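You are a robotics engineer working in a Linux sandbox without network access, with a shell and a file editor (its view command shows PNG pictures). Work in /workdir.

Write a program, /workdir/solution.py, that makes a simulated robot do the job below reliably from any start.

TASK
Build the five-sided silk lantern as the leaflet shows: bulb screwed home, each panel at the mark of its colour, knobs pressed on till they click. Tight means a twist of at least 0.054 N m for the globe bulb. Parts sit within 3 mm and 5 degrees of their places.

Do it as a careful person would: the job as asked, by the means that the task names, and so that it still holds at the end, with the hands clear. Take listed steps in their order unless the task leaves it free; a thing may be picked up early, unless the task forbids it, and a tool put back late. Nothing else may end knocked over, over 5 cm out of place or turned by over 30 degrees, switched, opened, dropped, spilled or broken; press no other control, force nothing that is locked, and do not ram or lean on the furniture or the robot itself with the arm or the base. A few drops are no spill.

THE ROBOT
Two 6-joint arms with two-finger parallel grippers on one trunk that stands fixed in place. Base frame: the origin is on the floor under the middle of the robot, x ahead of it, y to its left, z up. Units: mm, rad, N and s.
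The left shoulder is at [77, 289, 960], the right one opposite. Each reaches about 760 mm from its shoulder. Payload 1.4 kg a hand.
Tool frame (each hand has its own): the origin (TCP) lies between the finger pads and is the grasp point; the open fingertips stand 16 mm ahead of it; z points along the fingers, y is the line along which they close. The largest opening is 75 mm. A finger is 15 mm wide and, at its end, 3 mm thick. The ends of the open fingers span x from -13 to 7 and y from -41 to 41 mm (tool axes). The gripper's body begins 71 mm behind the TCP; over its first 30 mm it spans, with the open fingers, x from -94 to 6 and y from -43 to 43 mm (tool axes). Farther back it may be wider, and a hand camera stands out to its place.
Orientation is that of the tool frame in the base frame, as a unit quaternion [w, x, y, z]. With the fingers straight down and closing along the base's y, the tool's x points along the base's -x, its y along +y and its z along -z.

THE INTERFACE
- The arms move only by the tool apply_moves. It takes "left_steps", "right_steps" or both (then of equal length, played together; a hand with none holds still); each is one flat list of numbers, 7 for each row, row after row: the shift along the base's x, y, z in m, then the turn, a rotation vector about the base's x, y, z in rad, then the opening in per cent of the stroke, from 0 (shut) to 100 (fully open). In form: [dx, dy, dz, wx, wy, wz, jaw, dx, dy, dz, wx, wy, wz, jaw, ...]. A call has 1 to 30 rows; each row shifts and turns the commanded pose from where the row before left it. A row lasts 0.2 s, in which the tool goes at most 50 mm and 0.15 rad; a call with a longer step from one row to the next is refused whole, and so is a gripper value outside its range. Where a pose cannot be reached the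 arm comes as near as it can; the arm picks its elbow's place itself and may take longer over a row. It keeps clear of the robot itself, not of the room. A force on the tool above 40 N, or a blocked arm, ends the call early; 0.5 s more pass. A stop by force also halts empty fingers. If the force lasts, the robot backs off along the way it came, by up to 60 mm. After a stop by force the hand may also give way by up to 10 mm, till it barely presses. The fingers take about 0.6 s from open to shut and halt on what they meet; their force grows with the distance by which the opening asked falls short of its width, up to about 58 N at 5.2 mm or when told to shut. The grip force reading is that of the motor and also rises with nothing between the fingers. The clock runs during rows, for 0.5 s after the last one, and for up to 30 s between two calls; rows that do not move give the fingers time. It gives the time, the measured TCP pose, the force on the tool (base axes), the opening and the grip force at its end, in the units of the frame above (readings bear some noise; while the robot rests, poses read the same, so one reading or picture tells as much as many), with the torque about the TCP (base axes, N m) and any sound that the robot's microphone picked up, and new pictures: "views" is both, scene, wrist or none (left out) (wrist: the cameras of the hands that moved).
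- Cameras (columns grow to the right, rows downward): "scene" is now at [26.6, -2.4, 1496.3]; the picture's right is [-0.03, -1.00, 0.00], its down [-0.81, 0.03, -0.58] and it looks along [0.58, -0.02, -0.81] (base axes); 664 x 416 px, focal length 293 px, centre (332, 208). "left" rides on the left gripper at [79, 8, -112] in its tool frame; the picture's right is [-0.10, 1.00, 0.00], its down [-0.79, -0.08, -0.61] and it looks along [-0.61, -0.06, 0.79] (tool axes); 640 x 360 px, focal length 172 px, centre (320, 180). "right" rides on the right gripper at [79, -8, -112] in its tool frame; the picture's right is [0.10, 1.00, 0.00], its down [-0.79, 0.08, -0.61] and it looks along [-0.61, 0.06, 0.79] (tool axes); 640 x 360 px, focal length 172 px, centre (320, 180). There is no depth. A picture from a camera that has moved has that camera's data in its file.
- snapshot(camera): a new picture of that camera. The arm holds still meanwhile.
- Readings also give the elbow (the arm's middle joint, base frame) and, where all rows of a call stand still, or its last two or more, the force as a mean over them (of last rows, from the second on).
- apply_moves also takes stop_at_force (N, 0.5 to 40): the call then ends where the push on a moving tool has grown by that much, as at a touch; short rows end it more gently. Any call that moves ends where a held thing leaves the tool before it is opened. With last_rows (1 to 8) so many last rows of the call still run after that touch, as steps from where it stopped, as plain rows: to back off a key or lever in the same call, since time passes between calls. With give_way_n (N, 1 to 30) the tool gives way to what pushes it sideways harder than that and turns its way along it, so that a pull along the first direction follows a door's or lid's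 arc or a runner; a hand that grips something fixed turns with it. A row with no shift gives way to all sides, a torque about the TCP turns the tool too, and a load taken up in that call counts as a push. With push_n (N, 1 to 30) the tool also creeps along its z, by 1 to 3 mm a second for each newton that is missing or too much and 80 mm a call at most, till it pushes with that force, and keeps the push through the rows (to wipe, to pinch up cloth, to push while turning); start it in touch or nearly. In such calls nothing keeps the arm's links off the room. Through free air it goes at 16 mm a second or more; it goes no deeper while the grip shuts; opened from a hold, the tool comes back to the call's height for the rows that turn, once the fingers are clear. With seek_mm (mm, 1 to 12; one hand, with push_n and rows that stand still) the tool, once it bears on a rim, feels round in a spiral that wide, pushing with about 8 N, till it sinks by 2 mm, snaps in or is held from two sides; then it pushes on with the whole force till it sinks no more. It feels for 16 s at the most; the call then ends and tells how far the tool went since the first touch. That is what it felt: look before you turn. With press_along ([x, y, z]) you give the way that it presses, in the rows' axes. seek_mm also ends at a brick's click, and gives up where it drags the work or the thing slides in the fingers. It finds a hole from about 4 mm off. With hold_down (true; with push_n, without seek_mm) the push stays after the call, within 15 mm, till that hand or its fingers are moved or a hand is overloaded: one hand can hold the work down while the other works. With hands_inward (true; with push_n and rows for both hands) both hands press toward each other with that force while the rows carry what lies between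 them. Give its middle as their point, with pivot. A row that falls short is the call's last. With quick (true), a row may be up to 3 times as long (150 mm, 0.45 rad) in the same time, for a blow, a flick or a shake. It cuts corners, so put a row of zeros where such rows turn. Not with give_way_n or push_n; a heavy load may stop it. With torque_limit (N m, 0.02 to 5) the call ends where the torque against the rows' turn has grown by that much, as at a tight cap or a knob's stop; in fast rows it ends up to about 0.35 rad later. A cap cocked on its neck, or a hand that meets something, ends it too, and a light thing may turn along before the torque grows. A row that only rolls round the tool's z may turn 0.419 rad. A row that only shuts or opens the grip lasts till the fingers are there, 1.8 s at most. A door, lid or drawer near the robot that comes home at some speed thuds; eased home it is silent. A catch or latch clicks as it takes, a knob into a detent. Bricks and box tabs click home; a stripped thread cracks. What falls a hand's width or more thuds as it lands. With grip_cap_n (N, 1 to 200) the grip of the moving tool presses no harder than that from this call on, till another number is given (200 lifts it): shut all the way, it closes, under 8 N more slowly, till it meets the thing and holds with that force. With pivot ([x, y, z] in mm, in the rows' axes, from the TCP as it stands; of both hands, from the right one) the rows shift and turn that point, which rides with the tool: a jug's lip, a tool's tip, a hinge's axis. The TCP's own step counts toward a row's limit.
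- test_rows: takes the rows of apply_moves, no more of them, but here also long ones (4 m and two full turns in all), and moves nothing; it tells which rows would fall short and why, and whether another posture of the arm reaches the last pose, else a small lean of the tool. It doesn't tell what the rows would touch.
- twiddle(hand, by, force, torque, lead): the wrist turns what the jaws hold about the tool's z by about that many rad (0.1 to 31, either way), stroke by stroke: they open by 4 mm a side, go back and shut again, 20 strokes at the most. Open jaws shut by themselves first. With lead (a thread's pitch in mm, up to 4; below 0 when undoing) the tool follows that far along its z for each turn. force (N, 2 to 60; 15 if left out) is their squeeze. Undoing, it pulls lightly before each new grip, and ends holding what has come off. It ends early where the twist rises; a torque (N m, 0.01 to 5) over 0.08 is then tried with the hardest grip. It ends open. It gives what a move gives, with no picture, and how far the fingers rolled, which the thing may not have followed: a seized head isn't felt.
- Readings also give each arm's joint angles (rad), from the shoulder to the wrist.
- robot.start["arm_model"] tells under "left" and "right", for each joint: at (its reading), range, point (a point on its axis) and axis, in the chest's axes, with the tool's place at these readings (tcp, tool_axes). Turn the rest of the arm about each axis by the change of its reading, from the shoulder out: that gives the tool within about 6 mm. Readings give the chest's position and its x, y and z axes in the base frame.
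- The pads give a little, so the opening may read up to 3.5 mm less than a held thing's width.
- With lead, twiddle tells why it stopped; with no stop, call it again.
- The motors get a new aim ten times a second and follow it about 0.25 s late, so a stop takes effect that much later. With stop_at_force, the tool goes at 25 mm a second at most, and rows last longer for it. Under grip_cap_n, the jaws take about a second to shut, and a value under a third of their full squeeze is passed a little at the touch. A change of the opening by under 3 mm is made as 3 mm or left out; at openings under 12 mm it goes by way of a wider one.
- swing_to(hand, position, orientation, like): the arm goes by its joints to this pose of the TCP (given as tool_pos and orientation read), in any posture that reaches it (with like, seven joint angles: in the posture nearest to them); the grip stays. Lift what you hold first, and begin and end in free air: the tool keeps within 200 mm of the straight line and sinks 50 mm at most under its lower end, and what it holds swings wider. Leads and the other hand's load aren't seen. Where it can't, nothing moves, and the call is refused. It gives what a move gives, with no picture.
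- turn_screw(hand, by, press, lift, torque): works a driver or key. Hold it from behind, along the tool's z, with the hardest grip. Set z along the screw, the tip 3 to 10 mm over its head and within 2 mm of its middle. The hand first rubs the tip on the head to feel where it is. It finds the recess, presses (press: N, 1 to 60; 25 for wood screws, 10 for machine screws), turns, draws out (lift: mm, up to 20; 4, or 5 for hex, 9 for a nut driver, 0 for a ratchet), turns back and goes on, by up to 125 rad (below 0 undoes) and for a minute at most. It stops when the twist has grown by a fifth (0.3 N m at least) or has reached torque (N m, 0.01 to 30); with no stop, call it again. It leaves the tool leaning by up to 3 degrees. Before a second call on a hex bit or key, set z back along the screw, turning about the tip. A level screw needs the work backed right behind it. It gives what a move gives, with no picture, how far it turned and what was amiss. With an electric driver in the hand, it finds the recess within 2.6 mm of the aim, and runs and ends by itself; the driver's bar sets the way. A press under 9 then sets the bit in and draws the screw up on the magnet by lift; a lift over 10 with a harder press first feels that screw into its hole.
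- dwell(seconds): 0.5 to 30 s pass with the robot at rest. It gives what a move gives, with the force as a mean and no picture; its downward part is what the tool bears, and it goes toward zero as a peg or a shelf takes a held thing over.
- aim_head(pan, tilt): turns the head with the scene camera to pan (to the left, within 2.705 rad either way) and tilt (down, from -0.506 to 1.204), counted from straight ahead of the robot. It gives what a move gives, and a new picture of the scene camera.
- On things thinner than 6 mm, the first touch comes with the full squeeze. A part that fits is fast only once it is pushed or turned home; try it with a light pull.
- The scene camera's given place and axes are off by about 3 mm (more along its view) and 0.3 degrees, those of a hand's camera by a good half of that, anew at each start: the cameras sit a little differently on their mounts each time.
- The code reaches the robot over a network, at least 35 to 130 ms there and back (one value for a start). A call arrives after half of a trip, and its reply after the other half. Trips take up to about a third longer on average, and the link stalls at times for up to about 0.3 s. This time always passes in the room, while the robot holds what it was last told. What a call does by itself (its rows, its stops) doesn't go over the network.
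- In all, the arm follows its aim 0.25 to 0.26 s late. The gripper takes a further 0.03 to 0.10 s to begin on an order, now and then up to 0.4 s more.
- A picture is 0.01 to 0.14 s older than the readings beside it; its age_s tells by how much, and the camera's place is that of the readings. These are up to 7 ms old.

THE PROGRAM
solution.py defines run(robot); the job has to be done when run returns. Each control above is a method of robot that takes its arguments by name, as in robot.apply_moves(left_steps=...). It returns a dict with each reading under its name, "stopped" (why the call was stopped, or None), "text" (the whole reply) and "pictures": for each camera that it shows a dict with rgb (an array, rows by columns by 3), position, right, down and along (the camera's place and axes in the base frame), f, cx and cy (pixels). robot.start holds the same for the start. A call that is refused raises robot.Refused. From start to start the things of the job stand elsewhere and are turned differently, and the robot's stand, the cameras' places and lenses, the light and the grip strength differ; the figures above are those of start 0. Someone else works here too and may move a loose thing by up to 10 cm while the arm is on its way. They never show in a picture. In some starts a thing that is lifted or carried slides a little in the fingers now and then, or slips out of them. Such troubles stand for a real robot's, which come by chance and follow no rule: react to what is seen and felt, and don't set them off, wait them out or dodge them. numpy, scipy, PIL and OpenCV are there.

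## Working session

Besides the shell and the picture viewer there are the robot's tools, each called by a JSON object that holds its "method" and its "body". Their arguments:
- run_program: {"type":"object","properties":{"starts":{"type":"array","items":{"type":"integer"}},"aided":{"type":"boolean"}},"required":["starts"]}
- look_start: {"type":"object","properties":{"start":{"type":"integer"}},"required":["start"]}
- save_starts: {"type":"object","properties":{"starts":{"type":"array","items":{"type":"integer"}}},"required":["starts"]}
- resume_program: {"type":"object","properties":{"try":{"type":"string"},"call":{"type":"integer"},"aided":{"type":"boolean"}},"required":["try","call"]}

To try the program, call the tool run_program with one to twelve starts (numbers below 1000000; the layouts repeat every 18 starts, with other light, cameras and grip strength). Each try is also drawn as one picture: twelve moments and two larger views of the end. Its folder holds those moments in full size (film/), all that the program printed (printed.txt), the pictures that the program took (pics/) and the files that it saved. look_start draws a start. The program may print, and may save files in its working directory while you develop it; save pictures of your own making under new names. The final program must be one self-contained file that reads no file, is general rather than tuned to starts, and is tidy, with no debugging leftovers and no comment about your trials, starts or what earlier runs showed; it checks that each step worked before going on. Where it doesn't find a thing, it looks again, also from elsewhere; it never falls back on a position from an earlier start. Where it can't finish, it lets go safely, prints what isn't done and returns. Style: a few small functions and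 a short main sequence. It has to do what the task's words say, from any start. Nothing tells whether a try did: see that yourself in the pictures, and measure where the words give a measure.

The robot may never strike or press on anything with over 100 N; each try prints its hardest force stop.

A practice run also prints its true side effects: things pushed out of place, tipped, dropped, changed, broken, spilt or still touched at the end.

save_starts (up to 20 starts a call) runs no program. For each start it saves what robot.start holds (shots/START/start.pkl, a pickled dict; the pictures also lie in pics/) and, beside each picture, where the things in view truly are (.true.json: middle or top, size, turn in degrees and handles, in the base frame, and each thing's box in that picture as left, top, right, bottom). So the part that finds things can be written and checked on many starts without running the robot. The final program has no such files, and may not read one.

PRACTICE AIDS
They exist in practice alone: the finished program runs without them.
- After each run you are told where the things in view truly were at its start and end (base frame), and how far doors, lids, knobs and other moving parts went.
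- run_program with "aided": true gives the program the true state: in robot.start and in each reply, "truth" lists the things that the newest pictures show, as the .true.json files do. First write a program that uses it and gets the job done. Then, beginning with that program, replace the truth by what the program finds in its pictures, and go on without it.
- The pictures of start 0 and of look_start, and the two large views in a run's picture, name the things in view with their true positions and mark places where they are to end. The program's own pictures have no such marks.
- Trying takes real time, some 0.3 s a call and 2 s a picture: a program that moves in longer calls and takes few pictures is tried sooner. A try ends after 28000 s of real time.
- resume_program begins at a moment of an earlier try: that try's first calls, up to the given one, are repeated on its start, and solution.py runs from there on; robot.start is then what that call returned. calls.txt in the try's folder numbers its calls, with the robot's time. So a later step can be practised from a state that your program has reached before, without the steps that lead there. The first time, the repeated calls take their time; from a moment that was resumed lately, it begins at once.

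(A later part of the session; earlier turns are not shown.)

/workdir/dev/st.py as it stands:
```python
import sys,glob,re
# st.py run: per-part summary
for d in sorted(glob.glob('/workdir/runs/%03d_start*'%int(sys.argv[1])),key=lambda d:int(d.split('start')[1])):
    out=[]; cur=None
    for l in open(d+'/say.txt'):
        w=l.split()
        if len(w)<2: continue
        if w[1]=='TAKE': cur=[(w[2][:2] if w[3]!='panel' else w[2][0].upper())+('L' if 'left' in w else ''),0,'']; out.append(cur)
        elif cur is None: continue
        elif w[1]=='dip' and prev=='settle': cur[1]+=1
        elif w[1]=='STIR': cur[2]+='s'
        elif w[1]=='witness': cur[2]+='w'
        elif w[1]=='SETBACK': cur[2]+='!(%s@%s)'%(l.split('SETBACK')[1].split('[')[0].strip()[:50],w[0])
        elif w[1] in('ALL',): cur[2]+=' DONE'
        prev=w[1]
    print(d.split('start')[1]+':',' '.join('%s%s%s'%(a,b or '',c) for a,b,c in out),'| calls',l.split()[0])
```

```bash
cd /workdir/dev; python st.py 52 | sed -E 's/(!\(no way for the left arm@[0-9]+\))+/!NOWAY/g'; awk '$1>=10' ../runs/052_start38/say.txt | cut -c1-230 | head -120
```

```text
36: buL1w po po1 po2 po2 po1 po1 B3w BL1 Y2!(the right arm was stopped: stopped in row 3 (right@502) G1 R1 P1 riL1 knL1 knL2 knL1 kn1 knL1 DONE | calls 858
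38: kn buL1w!(the base is not where it was@96)!NOWAY!(FINAL no way for the left arm@102) | calls 102
41: buL bu1w po1 po1 po1 po1 po2 Y1 B1 G1 R1 P1 ri1 knL1 kn1 kn1 kn1 kn1 DONE | calls 721
44: knL buL buL1w po1 po2 po1 po1 po2 Y1 B1 G1 R1 P1 ri1 knL1 kn1 kn1 kn1 kn1 DONE | calls 747
47: knL buL1w po po1 po1 po1 po1 po2 Y1 B1 G1 R1 P1 ri1 knL1 knL1 kn2 kn1 kn1 DONE | calls 771
48: knL buL3w!(the bulb has turned in the fingers@96)ww!(the bulb has turned in the fingers@140)w!(the bulb has turned in the fingers@145) buL1w po1 po3w po1 po1 po1 Y1 B1 G1 R1 P1 riL1 knL1 knL1 knL1 knL!(the left arm was stopped: stopped in row 10 (left @741)!(the knob is not where it was@747) knL!(the knob is not where it was@754) knL!(the left arm was stopped: stopped in row 11 (left @779)!(the knob is not where it was@785) knL knL1!(the knob is not where it was@868)!(the left arm was stopped: out of reach@869)!NOWAY!(FINAL no way for the left arm@887) | calls 887
50: buL1w po1 po1 po1 po1 po1 Y1 B1 G1 R3w P1 riL!(the left arm was stopped: stopped in row 5 (left h@495) riL!(the ring is not where it was@501) riL1 knL1 knL2 kn!(the right arm was stopped: stopped in row 7 (right@641)!(the knob is not where it was@648) knL kn1 kn1 kn1 DONE | calls 780
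52: buL1w po po1 po1 po1 po1 po1 Y1 B1 G2 R3w P3w riL4 knL1 knL1 knL1 kn1 kn1!(the knob is not home@797) kn1 DONE | calls 829
10   calibrate right 96 0.92 [-3.2 -1.0 -0.6 0.1 -0.1 -0.0]
10     r see base 327/0.96 [-4.7 -7.9 -3.5 -0.7 2.6 0.5] 
11 CHECKPOINT s1
11 ['red', 'yellow', 'green', 'purple', 'blue'] ['panel', 'panel', 'panel', 'panel', 'panel']
13     r see panel rack 268/0.74 [2.7 5.9 0.8 0.2 0.2 -0.0] 
14 CHECKPOINT s2
14 ['red', 'yellow', 'green', 'purple', 'blue'] ['yellow panel', 'blue panel', 'green panel', 'red panel', 'purple panel']
14   work place [336.0 -156.0 740.0] [-46.1 18.9 -0.2 -0.0 0.0 47.5] [0.3 0.6 0.9 0.4 0.3]
16     r see base 299/0.97 [1.0 -0.8 0.2 0.2 0.1 -0.3] 
19     r see base 291/0.98 [-0.8 1.7 -0.1 0.1 0.1 0.3] 
23     r see base 238/0.86 [-3.5 -0.8 0.4 0.1 0.4 -8.9] 
25     r see base 244/0.87 [-0.5 -0.7 0.1 0.1 0.3 -3.5] 
27     r see base 240/0.85 [-0.5 -0.7 -0.1 0.0 0.2 -0.6] 
29     r see base 235/0.84 [-0.0 -0.4 0.9 0.4 -0.5 -0.1] 
33     r see base 275/0.88 [2.4 2.1 -0.8 -0.1 0.3 0.2] 
33     r see base 274/0.88 [-0.0 -0.0 -0.0 0.2 -0.1 0.0] 
33 TAKE knob right cost 0.1 lean 0 0 [317.1 -29.5 740.0]
35     r see knob 34/0.87 [-0.4 2.4 0.4 0.1 -0.0 0.0] 
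39     r see knob 32/0.81 [1.0 -0.2 0.5 0.0 -0.1 -0.0] 
45   table felt dz -3.1 F [1.8 1.0 -0.7]
46     r see knob 26/0.80 [-0.9 0.2 0.2 0.0 -0.0 0.0] 
48   gripped 17.8 [-1.1 0.0 -0.2 0.0 -0.3 0.0] F [-0.1 -0.1 0.3]
50     r held knob 32/0.82 [1.0 0.1 0.0 -0.0 -0.0 -0.0] 
52     r held knob 33/0.94 [0.1 0.0 0.0 -0.0 0.0 -0.0] 
58    truth base [10.1 0.0 30.0] y-90 t0;
58 CHECKPOINT s3
58   slid off by [5.3 5.9 -0.0 -0.0 -0.0 0.6] [0.3 0.6 0.9 0.4 0.3]
61   spot bulb [454.1 282.2 745.5] 0.67
61     l see bulb 44/0.80 [-0.0 -0.4 -2.0 -0.0 0.2 -1.7] 
61   size_up [0.7 -0.3 -0.0 -0.0 0.0 -1.6]
61 TAKE bulb left cost 0.7 lean 42 30 [454.9 281.8 745.5]
63     l see bulb 39/0.95 [0.1 -0.1 2.0 -0.1 0.0 -0.1] 
66     l see bulb 35/0.86 [0.3 0.2 0.8 -0.2 -0.1 0.1] 
72   gripped 38.4 [-0.3 0.0 1.7 -0.0 -0.6 -0.0] F [-0.2 -0.2 1.2]
74     l held bulb 31/0.83 [-17.1 30.4 -33.8 -0.6 0.7 0.1] 
76   witness at [-169.1 -112.0 122.9] lean 19
77     l see base 255/0.92 [3.0 -6.4 -1.0 -0.3 0.0 -0.3] 
77     l held bulb 33/0.89 [37.8 -21.7 -79.3 13.8 -8.3 -26.1] 
78     r see base 22/0.06 [-8.6 0.4 -6.0 -0.2 0.8 0.3] BAD
81    glide [0.5 -0.5 15.9 -0.6 -0.3 0.1] F [1.0 2.3 0.3] o 38.4
82     l see base 11/0.04 [-0.4 -0.0 -0.2 0.0 0.0 -0.0] BAD
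82     l held bulb 31/0.82 [27.9 -17.1 -58.3 13.2 -8.1 -25.8] 
83     r see base 37/0.11 [-23.4 -7.2 -15.2 -0.4 3.8 -1.6] BAD
83    aimed [0.4 -0.5 15.5 -0.6 -0.4 0.0] F [1.0 2.3 0.3] o 38.4
84    settle [-0.3 -1.8 15.4 -0.8 -0.2 0.0] F [0.6 2.9 0.1] o 38.4
87    dip [0.2 -0.4 8.1 -0.2 -0.5 0.0] F [-0.1 0.8 0.4] o 38.4
88    dip [1.1 1.0 1.9 0.3 -0.8 0.0] F [-0.0 1.8 -0.5] o 38.4
89    glide [0.4 0.1 -1.5 0.1 -0.6 0.0] F [0.6 0.2 0.6] o 38.4
90    bear [4.8 4.8 -14.6 1.4 -1.3 -0.0] F [-0.0 -0.1 0.7] o 38.4
91    bear [5.0 5.4 -14.8 1.4 -1.3 0.0] F [-0.4 -1.4 -0.1] o 38.4
92     l see base 18/0.06 [-1.4 -0.2 -0.6 0.0 0.1 -0.1] BAD
92     l held bulb 31/0.85 [14.7 -0.8 -34.5 11.2 -7.4 -26.8] 
93     r see base 24/0.07 [0.4 -2.8 0.9 0.1 0.4 -1.4] BAD
93    aimed [5.1 5.5 -14.8 1.5 -1.3 -0.1] F [-0.4 -1.4 -0.1] o 38.4
96     l see base 17/0.05 [-0.7 -4.0 3.5 -0.5 -0.3 -0.3] BAD
96 SETBACK the base is not where it was ['set_bulb', 'build_in', 'sight']
97   [apply_moves]  heard: thud
99   spot base [405.6 -199.3 740.0] 0.47
101     r see base 324/0.77 [-1.4 -2.8 -5.8 -0.3 0.4 0.0] 
101   work place [344.0 -124.0 740.0] [-61.7 75.7 0.0 -0.0 -0.0 4.2] [0.5 0.7 1.0 0.5 0.5]
102 NOWAY [-38.8 -1.7 103.9 77.9 86.9 -37.5] [50.0 77.8 13.7 88.9 87.1 88.0] leeway -0.21 [41.8 26.7]
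102 SETBACK no way for the left arm ['set_bulb', 'place_base', 'drag_base', 'close_in', 'go', 'travel', 'travel']
102   work place [344.0 -124.0 740.0] [-61.7 75.7 0.0 -0.0 -0.0 4.2] [0.6 1.0 1.1 0.8 0.7]
102 NOWAY [-38.8 -1.7 103.9 77.9 86.9 -37.5] [50.0 77.8 13.7 88.9 87.1 88.0] leeway -0.21 [41.8 26.7]
102 SETBACK no way for the left arm ['set_bulb', 'place_base', 'drag_base', 'close_in', 'go', 'travel', 'travel']
102   work place [344.0 -124.0 740.0] [-61.7 75.7 0.0 0.0 0.0 -20.8] [0.9 0.9 0.9 1.4 0.8]
102 NOWAY [-38.8 -1.7 103.9 77.9 86.9 -37.5] [50.0 77.8 13.7 88.9 87.1 88.0] leeway -0.21 [41.8 26.7]
102 SETBACK no way for the left arm ['set_bulb', 'place_base', 'drag_base', 'close_in', 'go', 'travel', 'travel']
102   work place [344.0 -124.0 740.0] [-61.7 75.7 0.0 -0.0 -0.0 11.2] [1.0 1.3 1.2 1.2 1.0]
102 NOWAY [-38.8 -1.7 103.9 77.9 86.9 -37.5] [50.0 77.8 13.7 88.9 87.1 88.0] leeway -0.21 [41.8 26.7]
102 SETBACK no way for the left arm ['set_bulb', 'place_base', 'drag_base', 'close_in', 'go', 'travel', 'travel']
102   work place [344.0 -124.0 740.0] [-61.7 75.7 0.0 0.0 0.0 -13.8] [1.3 1.0 1.8 1.8 1.1]
102 NOWAY [-38.8 -1.7 103.9 77.9 86.9 -37.5] [50.0 77.8 13.7 88.9 87.1 88.0] leeway -0.21 [41.8 26.7]
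102 SETBACK no way for the left arm ['set_bulb', 'place_base', 'drag_base', 'close_in', 'go', 'travel', 'travel']
102   work place [344.0 -124.0 740.0] [-61.7 75.7 0.0 -0.0 -0.0 4.2] [1.3 1.6 1.9 1.4 1.3]
102 NOWAY [-38.8 -1.7 103.9 77.9 86.9 -37.5] [50.0 77.8 13.7 88.9 87.1 88.0] leeway -0.21 [41.8 26.7]
102 SETBACK no way for the left arm ['set_bulb', 'place_base', 'drag_base', 'close_in', 'go', 'travel', 'travel']
102   work place [344.0 -124.0 740.0] [-61.7 75.7 0.0 -0.0 -0.0 4.2] [1.6 1.7 1.9 1.7 1.7]
102 NOWAY [-38.8 -1.7 103.9 77.9 86.9 -37.5] [50.0 77.8 13.7 88.9 87.1 88.0] leeway -0.21 [41.8 26.7]
102 SETBACK no way for the left arm ['set_bulb', 'place_base', 'drag_base', 'close_in', 'go', 'travel', 'travel']
102   work place [344.0 -124.0 740.0] [-61.7 75.7 0.0 -0.0 -0.0 4.2] [1.8 2.0 2.2 1.9 1.3]
102 NOWAY [-38.8 -1.7 103.9 77.9 86.9 -37.5] [50.0 77.8 13.7 88.9 87.1 88.0] leeway -0.21 [41.8 26.7]
102 SETBACK no way for the left arm ['set_bulb', 'place_base', 'drag_base', 'close_in', 'go', 'travel', 'travel']
102   work place [344.0 -124.0 740.0] [-61.7 75.7 0.0 0.0 0.0 -13.8] [1.5 1.9 2.0 1.5 1.7]
102 NOWAY [-38.8 -1.7 103.9 77.9 86.9 -37.5] [50.0 77.8 13.7 88.9 87.1 88.0] leeway -0.21 [41.8 26.7]
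102 SETBACK no way for the left arm ['set_bulb', 'place_base', 'drag_base', 'close_in', 'go', 'travel', 'travel']
102   work place [344.0 -124.0 740.0] [-61.7 75.7 0.0 -0.0 -0.0 4.2] [2.2 2.2 2.1 2.0 1.9]
102 NOWAY [-38.8 -1.7 103.9 77.9 86.9 -37.5] [50.0 77.8 13.7 88.9 87.1 88.0] leeway -0.21 [41.8 26.7]
102 SETBACK no way for the left arm ['set_bulb', 'place_base', 'drag_base', 'close_in', 'go', 'travel', 'travel']
102   work place [344.0 -124.0 740.0] [-61.7 75.7 0.0 -0.0 -0.0 11.2] [1.8 2.9 1.8 2.4 2.3]
102 NOWAY [-38.8 -1.7 103.9 77.9 86.9 -37.5] [50.0 77.8 13.7 88.9 87.1 88.0] leeway -0.21 [41.8 26.7]
102 SETBACK FINAL no way for the left arm []
102 CHECKPOINT s4
102 STOOD DOWN
```

```bash
cd /workdir/dev; awk '$1>=724' ../runs/052_start48/say.txt | grep -v -E ' (dip|glide|settle|bear|aimed) ' | cut -c1-230 | head -90
```

```text
725    truth knob [22.3 -68.7 165.0] y31 t0;
725 CHECKPOINT s19
725 TAKE knob left cost 0.6 lean 0 1 [240.7 234.6 740.0]
727     l see knob 35/0.86 [2.2 3.1 -0.1 0.0 -0.2 0.0] 
730     l see knob 35/0.91 [-0.3 -0.1 -0.7 0.0 -0.0 -0.0] 
734   table felt dz -0.5 F [0.4 0.3 0.2]
735     l see knob 15/0.55 [-1.0 0.1 -0.4 0.0 0.1 -0.0] 
738   gripped 18.0 [0.3 0.0 -1.4 0.0 0.1 0.0] F [-0.2 0.2 0.2]
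740     l held knob 31/0.90 [-0.2 -0.1 -0.0 0.0 -0.0 -0.0] 
741   [apply_moves] stopped in row 10 (left hand): the held thing left the tool; the commanded pose is now the measured one heard: thud stopped in row 10 (left hand): the held thing left the tool; the commanded pose is now the mea
741 SETBACK the left arm was stopped: stopped in row 10 (left hand): the held thing left the tool; the commanded pose is now the measured one ['set_knob', 'build_in', 'bring', 'put', 'go', 'travel', 'travel', 'follow', 'follow', '
747     l see knob 0/0.00 [0.0 0.0 0.0 0.0 0.0 0.0] BAD
747 SETBACK the knob is not where it was ['set_knob', 'build_in', 'bring', 'size_up', 'sight']
749   spot knob [274.3 153.5 740.0] 0.38
749 TAKE knob left cost 1.5 lean 10 10 [193.5 225.2 740.0]
751     l see knob 24/0.60 [-0.9 2.6 -1.5 0.1 0.0 -0.0] 
754     l see knob 9/0.37 [0.4 -0.2 0.4 0.0 0.0 -0.0] BAD
754 SETBACK the knob is not where it was ['set_knob', 'build_in', 'bring', 'take', 'close_in', 'approach', 'sight']
758   spot knob [275.6 152.3 740.0] 0.40
759   spot knob [274.3 153.5 740.0] 0.41
761     l see knob 23/0.77 [2.6 -2.1 1.8 -0.2 -0.3 0.4] 
761   size_up [-9.4 -1.6 8.5 -3.9 80.9 4.6]
761 TAKE knob left cost 3.5 lean 41 40 [264.9 151.9 748.6]
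763     l see knob 33/0.82 [-2.0 1.1 -1.0 0.2 0.1 -0.8] 
766     l see knob 29/0.73 [-0.1 -0.7 0.1 0.1 -0.0 -1.1] 
773   table felt dz -10.4 F [1.6 -0.6 -2.1]
774     l see knob 25/0.64 [2.1 0.6 -0.2 0.0 0.1 0.2] 
776   gripped 17.5 [-0.8 0.0 0.8 0.0 0.0 0.0] F [-1.3 0.2 0.7]
778     l held knob 31/0.88 [-0.1 0.3 0.0 -0.0 -0.0 -0.0] 
779   [apply_moves] stopped in row 11 (left hand): the held thing left the tool; the commanded pose is now the measured one stopped in row 11 (left hand): the held thing left the tool; the commanded pose is now the measured one
779 SETBACK the left arm was stopped: stopped in row 11 (left hand): the held thing left the tool; the commanded pose is now the measured one ['set_knob', 'build_in', 'bring', 'leave', 'put', 'go', 'travel', 'travel', 'follow', 'f
785     l see knob 10/0.30 [33.0 -12.4 15.7 -1.8 -3.7 0.7] BAD
785 SETBACK the knob is not where it was ['set_knob', 'build_in', 'bring', 'size_up', 'sight']
787   spot knob [334.7 141.7 740.0] 0.59
789     l see knob 34/0.87 [-1.1 -0.5 -8.3 0.6 1.1 -0.2] 
789   size_up [-2.8 -10.3 8.6 -41.7 73.1 48.9]
789 TAKE knob left cost 2.3 lean 43 40 [331.9 131.4 748.7]
791     l see knob 28/0.68 [-1.6 0.7 0.2 0.2 0.3 -0.2] 
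794     l see knob 24/0.69 [0.6 -0.7 -0.0 -0.0 -0.1 -0.3] 
802   table felt dz -1.8 F [0.7 -0.3 -1.0]
803     l see knob 21/0.71 [0.3 -0.3 -1.4 -0.2 0.4 0.4] 
809   gripped 17.8 [1.0 0.0 3.1 0.0 -0.3 0.0] F [-1.2 1.2 2.4]
811     l held knob 12/0.50 [1.5 0.4 0.0 -0.0 0.0 0.0] 
813     l held knob 19/0.78 [-0.1 -0.9 0.0 0.0 -0.0 -0.0] 
822     r see knob 34/0.94 [-5.1 7.5 0.8 0.1 0.2 0.5] 
822   size_up [-1.2 3.5 -4.8 -0.6 0.2 -75.0]
822 TAKE knob left cost 1.4 lean 20 20 [429.4 124.4 740.0]
825     l see knob 34/0.87 [3.4 -5.9 2.3 -0.4 -0.5 -0.4] 
828     l see knob 37/0.93 [-0.1 -2.7 -0.8 0.1 0.1 -0.1] 
836   table felt dz -2.6 F [0.7 -0.1 0.5]
837     l see knob 36/0.92 [0.4 -0.7 -1.5 -0.1 0.2 0.1] 
840   gripped 18.0 [1.1 0.0 -0.6 0.0 0.1 0.0] F [-1.2 0.8 0.4]
842     l held knob 29/0.74 [0.1 0.0 0.0 -0.0 0.0 0.0] 
844     l see ring 168/0.69 [1.8 2.7 -1.9 -1.6 -1.7 0.0] 
844     l held knob 28/0.74 [0.1 -0.1 0.0 0.0 0.0 -0.0] 
848     l see ring 161/0.67 [-1.5 -0.7 0.9 0.1 0.1 -0.1] 
848     l held knob 23/0.59 [0.3 -0.0 0.0 -0.0 0.0 0.0] 
858   [apply_moves]  heard: snap
861    truth knob [22.3 -68.7 165.0] y31 t0; knob [-57.6 -42.1 165.0] y41 t0;
861 CHECKPOINT s20
863   spot knob [192.5 224.5 740.0] 0.38
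865   spot knob [442.2 -49.7 740.1] 0.43
868     l see knob 2/0.14 [-0.5 -2.0 -0.2 -0.1 -0.0 0.2] BAD
868 SETBACK the knob is not where it was ['set_knob', 'build_in', 'bring', 'size_up', 'sight']
869   [apply_moves]  left hand out of reach, approached as far as the arm can: row 15 (row 15: the arm would meet the other arm; short by 7.0 mm and 0.017 rad)
869 SETBACK the left arm was stopped: out of reach ['find_again', 'head_picture', 'park', 'travel', 'travel', 'follow', 'follow', 'play']
873   spot knob [193.0 224.5 740.0] 0.30
875   spot knob [195.7 229.2 740.0] 0.22
877   spot knob [308.4 -322.2 740.2] 0.11
879   spot knob [197.9 225.7 740.0] 0.26
882   spot knob [191.7 207.8 740.0] 0.37
884   spot knob [535.2 -168.4 740.2] 0.37
886   spot knob [467.2 -340.0 740.2] 0.32
887 NOWAY [-41.3 1.9 99.3 79.9 87.0 -34.1] [36.0 89.4 13.3 79.4 87.3 143.1] leeway -0.44 [48.7 -14.3]
887 SETBACK no way for the left arm ['set_knob', 'build_in', 'bring', 'size_up', 'peer', 'go', 'travel', 'travel']
887 NOWAY [-41.3 1.9 99.3 79.9 87.0 -34.1] [36.0 89.4 13.3 79.4 87.3 143.1] leeway -0.44 [48.7 -14.3]
887 SETBACK no way for the left arm ['set_knob', 'build_in', 'bring', 'size_up', 'peer', 'go', 'travel', 'travel']
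887 NOWAY [-41.3 1.9 99.3 79.9 87.0 -34.1] [36.0 89.4 13.3 79.4 87.3 143.1] leeway -0.44 [48.7 -14.3]
887 SETBACK no way for the left arm ['set_knob', 'build_in', 'bring', 'size_up', 'peer', 'go', 'travel', 'travel']
887 NOWAY [-41.3 1.9 99.3 79.9 87.0 -34.1] [36.0 89.4 13.3 79.4 87.3 143.1] leeway -0.44 [48.7 -14.3]
887 SETBACK no way for the left arm ['set_knob', 'build_in', 'bring', 'size_up', 'peer', 'go', 'travel', 'travel']
887 NOWAY [-41.3 1.9 99.3 79.9 87.0 -34.1] [36.0 89.4 13.3 79.4 87.3 143.1] leeway -0.44 [48.7 -14.3]
887 SETBACK no way for the left arm ['set_knob', 'build_in', 'bring', 'size_up', 'peer', 'go', 'travel', 'travel']
887 NOWAY [-41.3 1.9 99.3 79.9 87.0 -34.1] [36.0 89.4 13.3 79.4 87.3 143.1] leeway -0.44 [48.7 -14.3]
887 SETBACK no way for the left arm ['set_knob', 'build_in', 'bring', 'size_up', 'peer', 'go', 'travel', 'travel']
887 NOWAY [-41.3 1.9 99.3 79.9 87.0 -34.1] [36.0 89.4 13.3 79.4 87.3 143.1] leeway -0.44 [48.7 -14.3]
887 SETBACK no way for the left arm ['set_knob', 'build_in', 'bring', 'size_up', 'peer', 'go', 'travel', 'travel']
887 NOWAY [-41.3 1.9 99.3 79.9 87.0 -34.1] [36.0 89.4 13.3 79.4 87.3 143.1] leeway -0.44 [48.7 -14.3]
887 SETBACK no way for the left arm ['set_knob', 'build_in', 'bring', 'size_up', 'peer', 'go', 'travel', 'travel']
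887 NOWAY [-41.3 1.9 99.3 79.9 87.0 -34.1] [36.0 89.4 13.3 79.4 87.3 143.1] leeway -0.44 [48.7 -14.3]
```

```bash
cd /workdir/dev; awk '$1>=55 && $1<=185' ../runs/052_start48/say.txt | cut -c1-200 | head -120
```

```text
57     l see base 297/0.96 [3.0 2.7 1.0 0.3 -0.3 0.1] 
57     l see base 297/0.96 [0.1 0.1 0.7 -0.2 0.0 -0.0] 
57    truth base [10.1 -0.0 30.0] y-90 t0;
58 CHECKPOINT s3
58   slid off by [5.3 5.2 0.0 -0.0 -0.1 0.1] [0.3 0.3 0.4 0.3 0.8]
60   spot bulb [481.7 447.5 745.5] 0.65
60     l see bulb 48/0.84 [4.2 -1.5 0.1 0.1 0.1 0.6] 
60   size_up [2.2 -0.3 0.0 0.1 0.1 0.7]
60 TAKE bulb left cost 0.9 lean 33 50 [479.6 448.8 745.5]
62     l see bulb 61/1.00 [0.2 1.5 2.2 0.1 -0.2 -1.2] 
67     l see bulb 59/0.98 [-2.1 -1.7 -0.5 -0.1 0.1 -3.0] 
70   gripped 39.1 [-0.2 -0.0 -1.0 0.0 -0.2 0.0] F [-1.0 -0.4 0.7]
72     l held bulb 26/0.65 [-22.3 12.4 -40.9 1.2 -1.0 2.8] 
74   witness at [-188.7 86.0 120.2] lean 29
75     l see base 205/0.91 [-1.8 1.0 -1.6 0.5 0.6 -0.0] 
75     l held bulb 36/0.92 [57.9 28.3 -59.2 0.9 -0.5 0.8] 
76     r see base 296/0.89 [-4.6 2.5 0.6 -0.7 0.4 0.8] 
76     r held bulb 51/0.74 [54.9 28.6 -61.2 0.8 -3.8 0.7] 
78    glide [0.3 2.7 12.2 0.8 -0.6 -0.5] F [0.1 0.1 0.7] o 39.1
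79     l see base 191/0.93 [-0.3 0.5 -0.3 0.1 0.0 -0.0] 
79     l held bulb 37/0.99 [42.7 24.0 -40.0 1.1 -0.7 0.0] 
80     r see base 281/0.90 [3.0 0.2 1.6 0.2 -0.3 -0.4] 
80     r held bulb 54/0.82 [42.1 24.9 -40.9 0.7 -1.3 -0.4] 
80    aimed [0.7 2.0 12.2 0.4 -1.4 0.3] F [0.1 0.1 0.7] o 39.1
87    settle [0.8 -0.0 9.5 -1.3 -1.6 -0.1] F [0.1 0.2 0.5] o 39.1
88    dip [0.5 0.9 7.6 -0.9 -1.5 -0.0] F [-0.1 0.5 1.4] o 39.1
90    dip [-0.7 -0.8 5.2 -0.8 -0.2 0.6] F [1.6 0.1 3.9] o 39.1
93    dip [-3.8 -0.8 10.2 -1.0 -0.1 0.7] F [1.3 -1.2 -0.5] o 39.1
94    glide [-0.4 -2.4 15.1 -0.6 -0.1 -0.0] F [-1.0 1.3 -0.6] o 39.1
95     l see base 177/0.93 [0.7 0.0 -0.2 0.1 -0.1 0.0] 
95     l held bulb 41/0.85 [43.9 17.6 -43.1 7.1 -1.2 -2.6] 
96     r see base 285/0.91 [-0.2 0.1 -0.1 0.0 -0.0 -0.0] 
96     r held bulb 46/0.71 [43.8 18.7 -42.2 6.5 0.9 -3.3] 
96 SETBACK the bulb has turned in the fingers ['set_bulb', 'build_in', 'bring', 'put', 'enter', 'take_aim']
98    glide [3.9 -2.2 12.2 -0.8 -1.4 7.0] F [-2.7 1.9 0.1] o 39.1
98 HOLDING bulb left cost 0.8 lean 52 54 [297.9 26.5 803.6]
98   gripped 39.1 [-0.0 0.0 0.0 -0.0 0.0 -0.0] F [-3.3 -0.6 0.1]
99     l held bulb 42/0.85 [42.5 18.5 -42.9 9.2 0.0 -5.1] 
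99    aimed [5.8 -3.1 11.4 -0.8 -4.3 9.6] F [-2.7 1.9 0.1] o 39.1
102   witness at [-165.0 127.1 124.2] lean 39
103     l see base 168/0.85 [-0.5 -0.6 0.4 -0.1 0.0 0.0] 
103     l held bulb 46/0.83 [60.1 35.3 -49.4 11.7 4.3 -8.0] 
104     r see base 290/0.87 [-1.5 -0.2 -0.4 -0.2 0.2 0.3] 
104     r held bulb 53/0.77 [61.6 36.5 -48.4 11.0 7.9 -8.8] 
104    aimed [-0.6 2.5 34.9 -0.4 1.8 16.1] F [0.4 -1.1 -1.8] o 39.1
105    settle [0.7 -2.4 31.7 -2.3 1.0 15.9] F [1.1 -0.4 -1.0] o 39.1
106    glide [0.4 0.2 14.7 -0.0 0.0 0.2] F [-0.9 0.9 0.6] o 39.1
107     l see base 167/0.89 [-0.2 0.1 -0.3 0.0 -0.0 -0.1] 
107     l held bulb 38/0.81 [47.6 24.3 -38.9 12.1 6.8 -7.8] 
108     r see base 277/0.89 [2.7 0.7 1.3 0.3 -0.2 -0.5] 
108     r held bulb 48/0.72 [45.6 24.2 -39.6 11.6 4.7 -6.8] 
108    aimed [1.1 -0.7 15.0 -1.5 -0.7 -0.5] F [-0.9 0.9 0.6] o 39.1
115    settle [1.0 -3.0 13.4 -1.1 -0.8 -0.1] F [-1.6 -0.1 0.1] o 39.1
116    dip [-0.3 -1.3 7.9 0.0 -0.2 0.3] F [-0.8 0.4 3.1] o 39.1
117    dip [-2.3 -1.1 7.8 0.4 0.8 0.7] F [-0.1 1.6 3.8] o 39.1
120    dip [-3.0 -3.1 12.6 -0.2 0.9 0.9] F [-0.2 -0.7 -0.8] o 38.9
121    glide [-1.0 -0.9 13.5 0.1 0.3 0.1] F [-0.1 0.8 -0.8] o 38.9
122     l see base 153/0.88 [0.8 -0.0 0.6 -0.0 -0.0 0.2] 
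122     l held bulb 38/0.88 [47.3 24.8 -34.5 10.9 8.1 -7.7] 
123     r see base 274/0.89 [0.3 0.0 -0.0 0.0 -0.0 -0.0] 
123     r held bulb 55/0.82 [44.6 25.5 -35.5 10.6 4.9 -8.1] 
123    aimed [-0.4 -0.6 11.1 0.0 -1.1 -0.8] F [-0.1 0.8 -0.8] o 38.9
130    settle [2.2 -3.0 15.5 0.3 -0.8 -0.1] F [0.7 -1.4 -1.1] o 39.1
131    dip [1.9 0.9 6.7 1.7 -0.7 -0.1] F [-1.1 0.4 0.3] o 39.1
133    dip [-1.4 2.1 5.1 3.0 0.9 0.6] F [0.1 -0.0 4.4] o 39.1
135    dip [-3.9 2.3 11.1 2.6 1.1 0.7] F [0.8 -0.9 -0.3] o 39.1
136    glide [-0.4 1.7 15.5 0.9 -0.7 -0.2] F [1.2 -1.6 -1.7] o 39.1
137    glide [0.3 0.6 36.2 -0.1 -0.8 -0.2] F [-0.4 0.1 -1.3] o 39.1
138   witness at [-121.2 -165.9 123.4] lean 40
139     l see base 169/0.85 [-0.6 -0.0 0.3 0.0 0.1 0.1] 
139     l held bulb 56/0.85 [59.1 31.8 -54.4 17.4 4.4 -11.2] 
140     r see base 210/0.68 [-3.6 -2.9 -2.6 -0.3 0.5 -0.0] 
140     r held bulb 39/0.57 [69.4 32.5 -45.8 14.9 22.6 -14.3] 
140 SETBACK the bulb has turned in the fingers ['set_bulb', 'build_in', 'bring', 'put', 'enter', 'take_aim']
140 HOLDING bulb left cost 1.0 lean 55 44 [294.9 16.7 829.0]
140   gripped 39.1 [-0.0 -0.0 0.0 0.0 0.0 -0.0] F [0.1 0.0 -1.4]
140     l held bulb 32/0.83 [68.3 32.0 -45.6 15.5 22.5 -14.1] 
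140    aimed [-6.3 -5.2 36.3 -1.9 11.8 13.4] F [0.0 -0.1 -1.4] o 39.1
143   witness at [-150.2 148.3 124.5] lean 39
144     l see base 230/0.93 [-0.2 -0.3 -0.5 -0.1 -0.1 -0.1] 
144     l held bulb 37/0.92 [49.8 38.5 -61.4 16.9 13.1 -21.5] 
145     r see base 226/0.88 [-1.3 0.2 1.2 -0.2 0.1 0.4] 
145     r held bulb 45/0.70 [41.9 39.4 -68.0 18.6 0.5 -20.4] 
145 SETBACK the bulb has turned in the fingers ['set_bulb', 'build_in', 'bring', 'put', 'take_aim']
145 HOLDING bulb left cost 0.4 lean 45 16 [295.0 34.7 828.5]
145   gripped 39.1 [-0.0 0.0 -0.0 0.0 -0.0 0.0] F [2.1 -0.4 -0.8]
145     l held bulb 42/0.89 [41.8 40.0 -68.2 19.6 -0.9 -22.2] 
145    aimed [8.7 4.5 37.3 3.7 -12.8 11.3] F [0.7 -2.0 -0.8] o 39.1
148     l held bulb 39/0.83 [-165.1 68.3 3.1 -4.7 -69.2 85.6] 
148    aimed [58.9 -165.4 -18.5 -75.1 -31.0 -89.7] F [-0.2 1.5 0.3] o 38.9
150    settle [58.5 -164.8 -18.8 -74.8 -31.1 -90.0] F [0.3 1.5 -0.4] o 38.9
151    glide [58.2 -165.8 -42.0 -74.5 -31.0 -89.9] F [1.4 0.1 3.0] o 38.9
152    glide [57.9 -165.6 -42.6 -74.5 -30.9 -89.9] F [0.8 1.4 5.7] o 38.9
156   spot bulb [470.5 -4.5 748.9] 0.59
156     l see bulb 46/0.81 [0.2 -0.1 -1.9 0.3 0.2 0.5] 
156   size_up [4.9 1.5 0.1 0.1 0.0 -8.9]
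156 TAKE bulb left cost 0.9 lean 42 30 [471.5 -5.4 748.9]
158     l see bulb 39/0.95 [1.0 0.9 0.4 0.0 -0.1 -0.2] 
160     l see bulb 36/0.88 [-1.0 0.7 -0.5 0.0 0.0 0.8] 
162   gripped 38.4 [-0.1 0.0 -0.3 -0.0 0.1 -0.0] F [-1.3 1.0 1.1]
164     l held bulb 30/0.81 [-26.4 19.3 -36.2 -0.8 0.3 -1.0] 
166   witness at [-174.4 -107.9 127.0] lean 29
167     l see base 237/0.90 [-0.2 -0.7 0.6 -0.4 0.4 0.2] 
167     l held bulb 22/0.60 [38.8 -11.7 -74.7 0.2 -1.1 0.2] 
168     r see base 316/0.85 [3.8 0.1 -2.1 0.2 -0.6 -0.4] 
168     r held bulb 43/0.67 [35.8 -10.7 -75.4 -0.4 -5.7 0.1] 
169    glide [1.8 0.8 13.3 0.4 -0.4 -0.1] F [-0.9 -0.1 0.4] o 38.4
170     l see base 249/0.93 [-0.1 -0.0 -0.3 -0.1 0.1 -0.0] 
170     l held bulb 31/0.84 [31.7 -7.0 -55.6 -0.2 -0.2 -0.0] 
171     r see base 302/0.86 [0.8 0.8 0.6 0.1 -0.1 -0.1] 
171     r held bulb 41/0.65 [32.5 -6.7 -55.9 -0.4 1.9 -0.0] 
171    aimed [2.2 1.1 13.5 0.6 -1.0 -0.0] F [-0.9 -0.1 0.4] o 38.4
178    settle [1.9 -1.1 10.7 -0.3 -0.8 -0.1] F [1.0 -0.1 -0.8] o 38.4
179    dip [1.1 1.8 5.5 0.7 -0.6 -0.1] F [0.0 0.8 1.0] o 38.4
181    dip [0.5 1.4 1.6 1.3 -0.3 0.4] F [0.6 0.8 4.0] o 38.4
182    glide [-0.9 -0.5 2.0 0.3 0.3 0.4] F [1.8 -3.5 3.5] o 38.4
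183    bear [-0.6 -0.2 1.5 0.4 0.3 0.7] F [0.6 -2.1 3.8] o 38.4
184    bear [-0.9 0.4 2.0 0.5 0.4 0.7] F [0.2 -1.6 0.9] o 38.4
185     l see base 239/0.91 [-0.3 -0.8 0.1 -0.1 -0.0 -0.1] 
185     l held bulb 28/0.78 [28.7 -6.8 -43.8 0.6 0.7 -0.8] 
```

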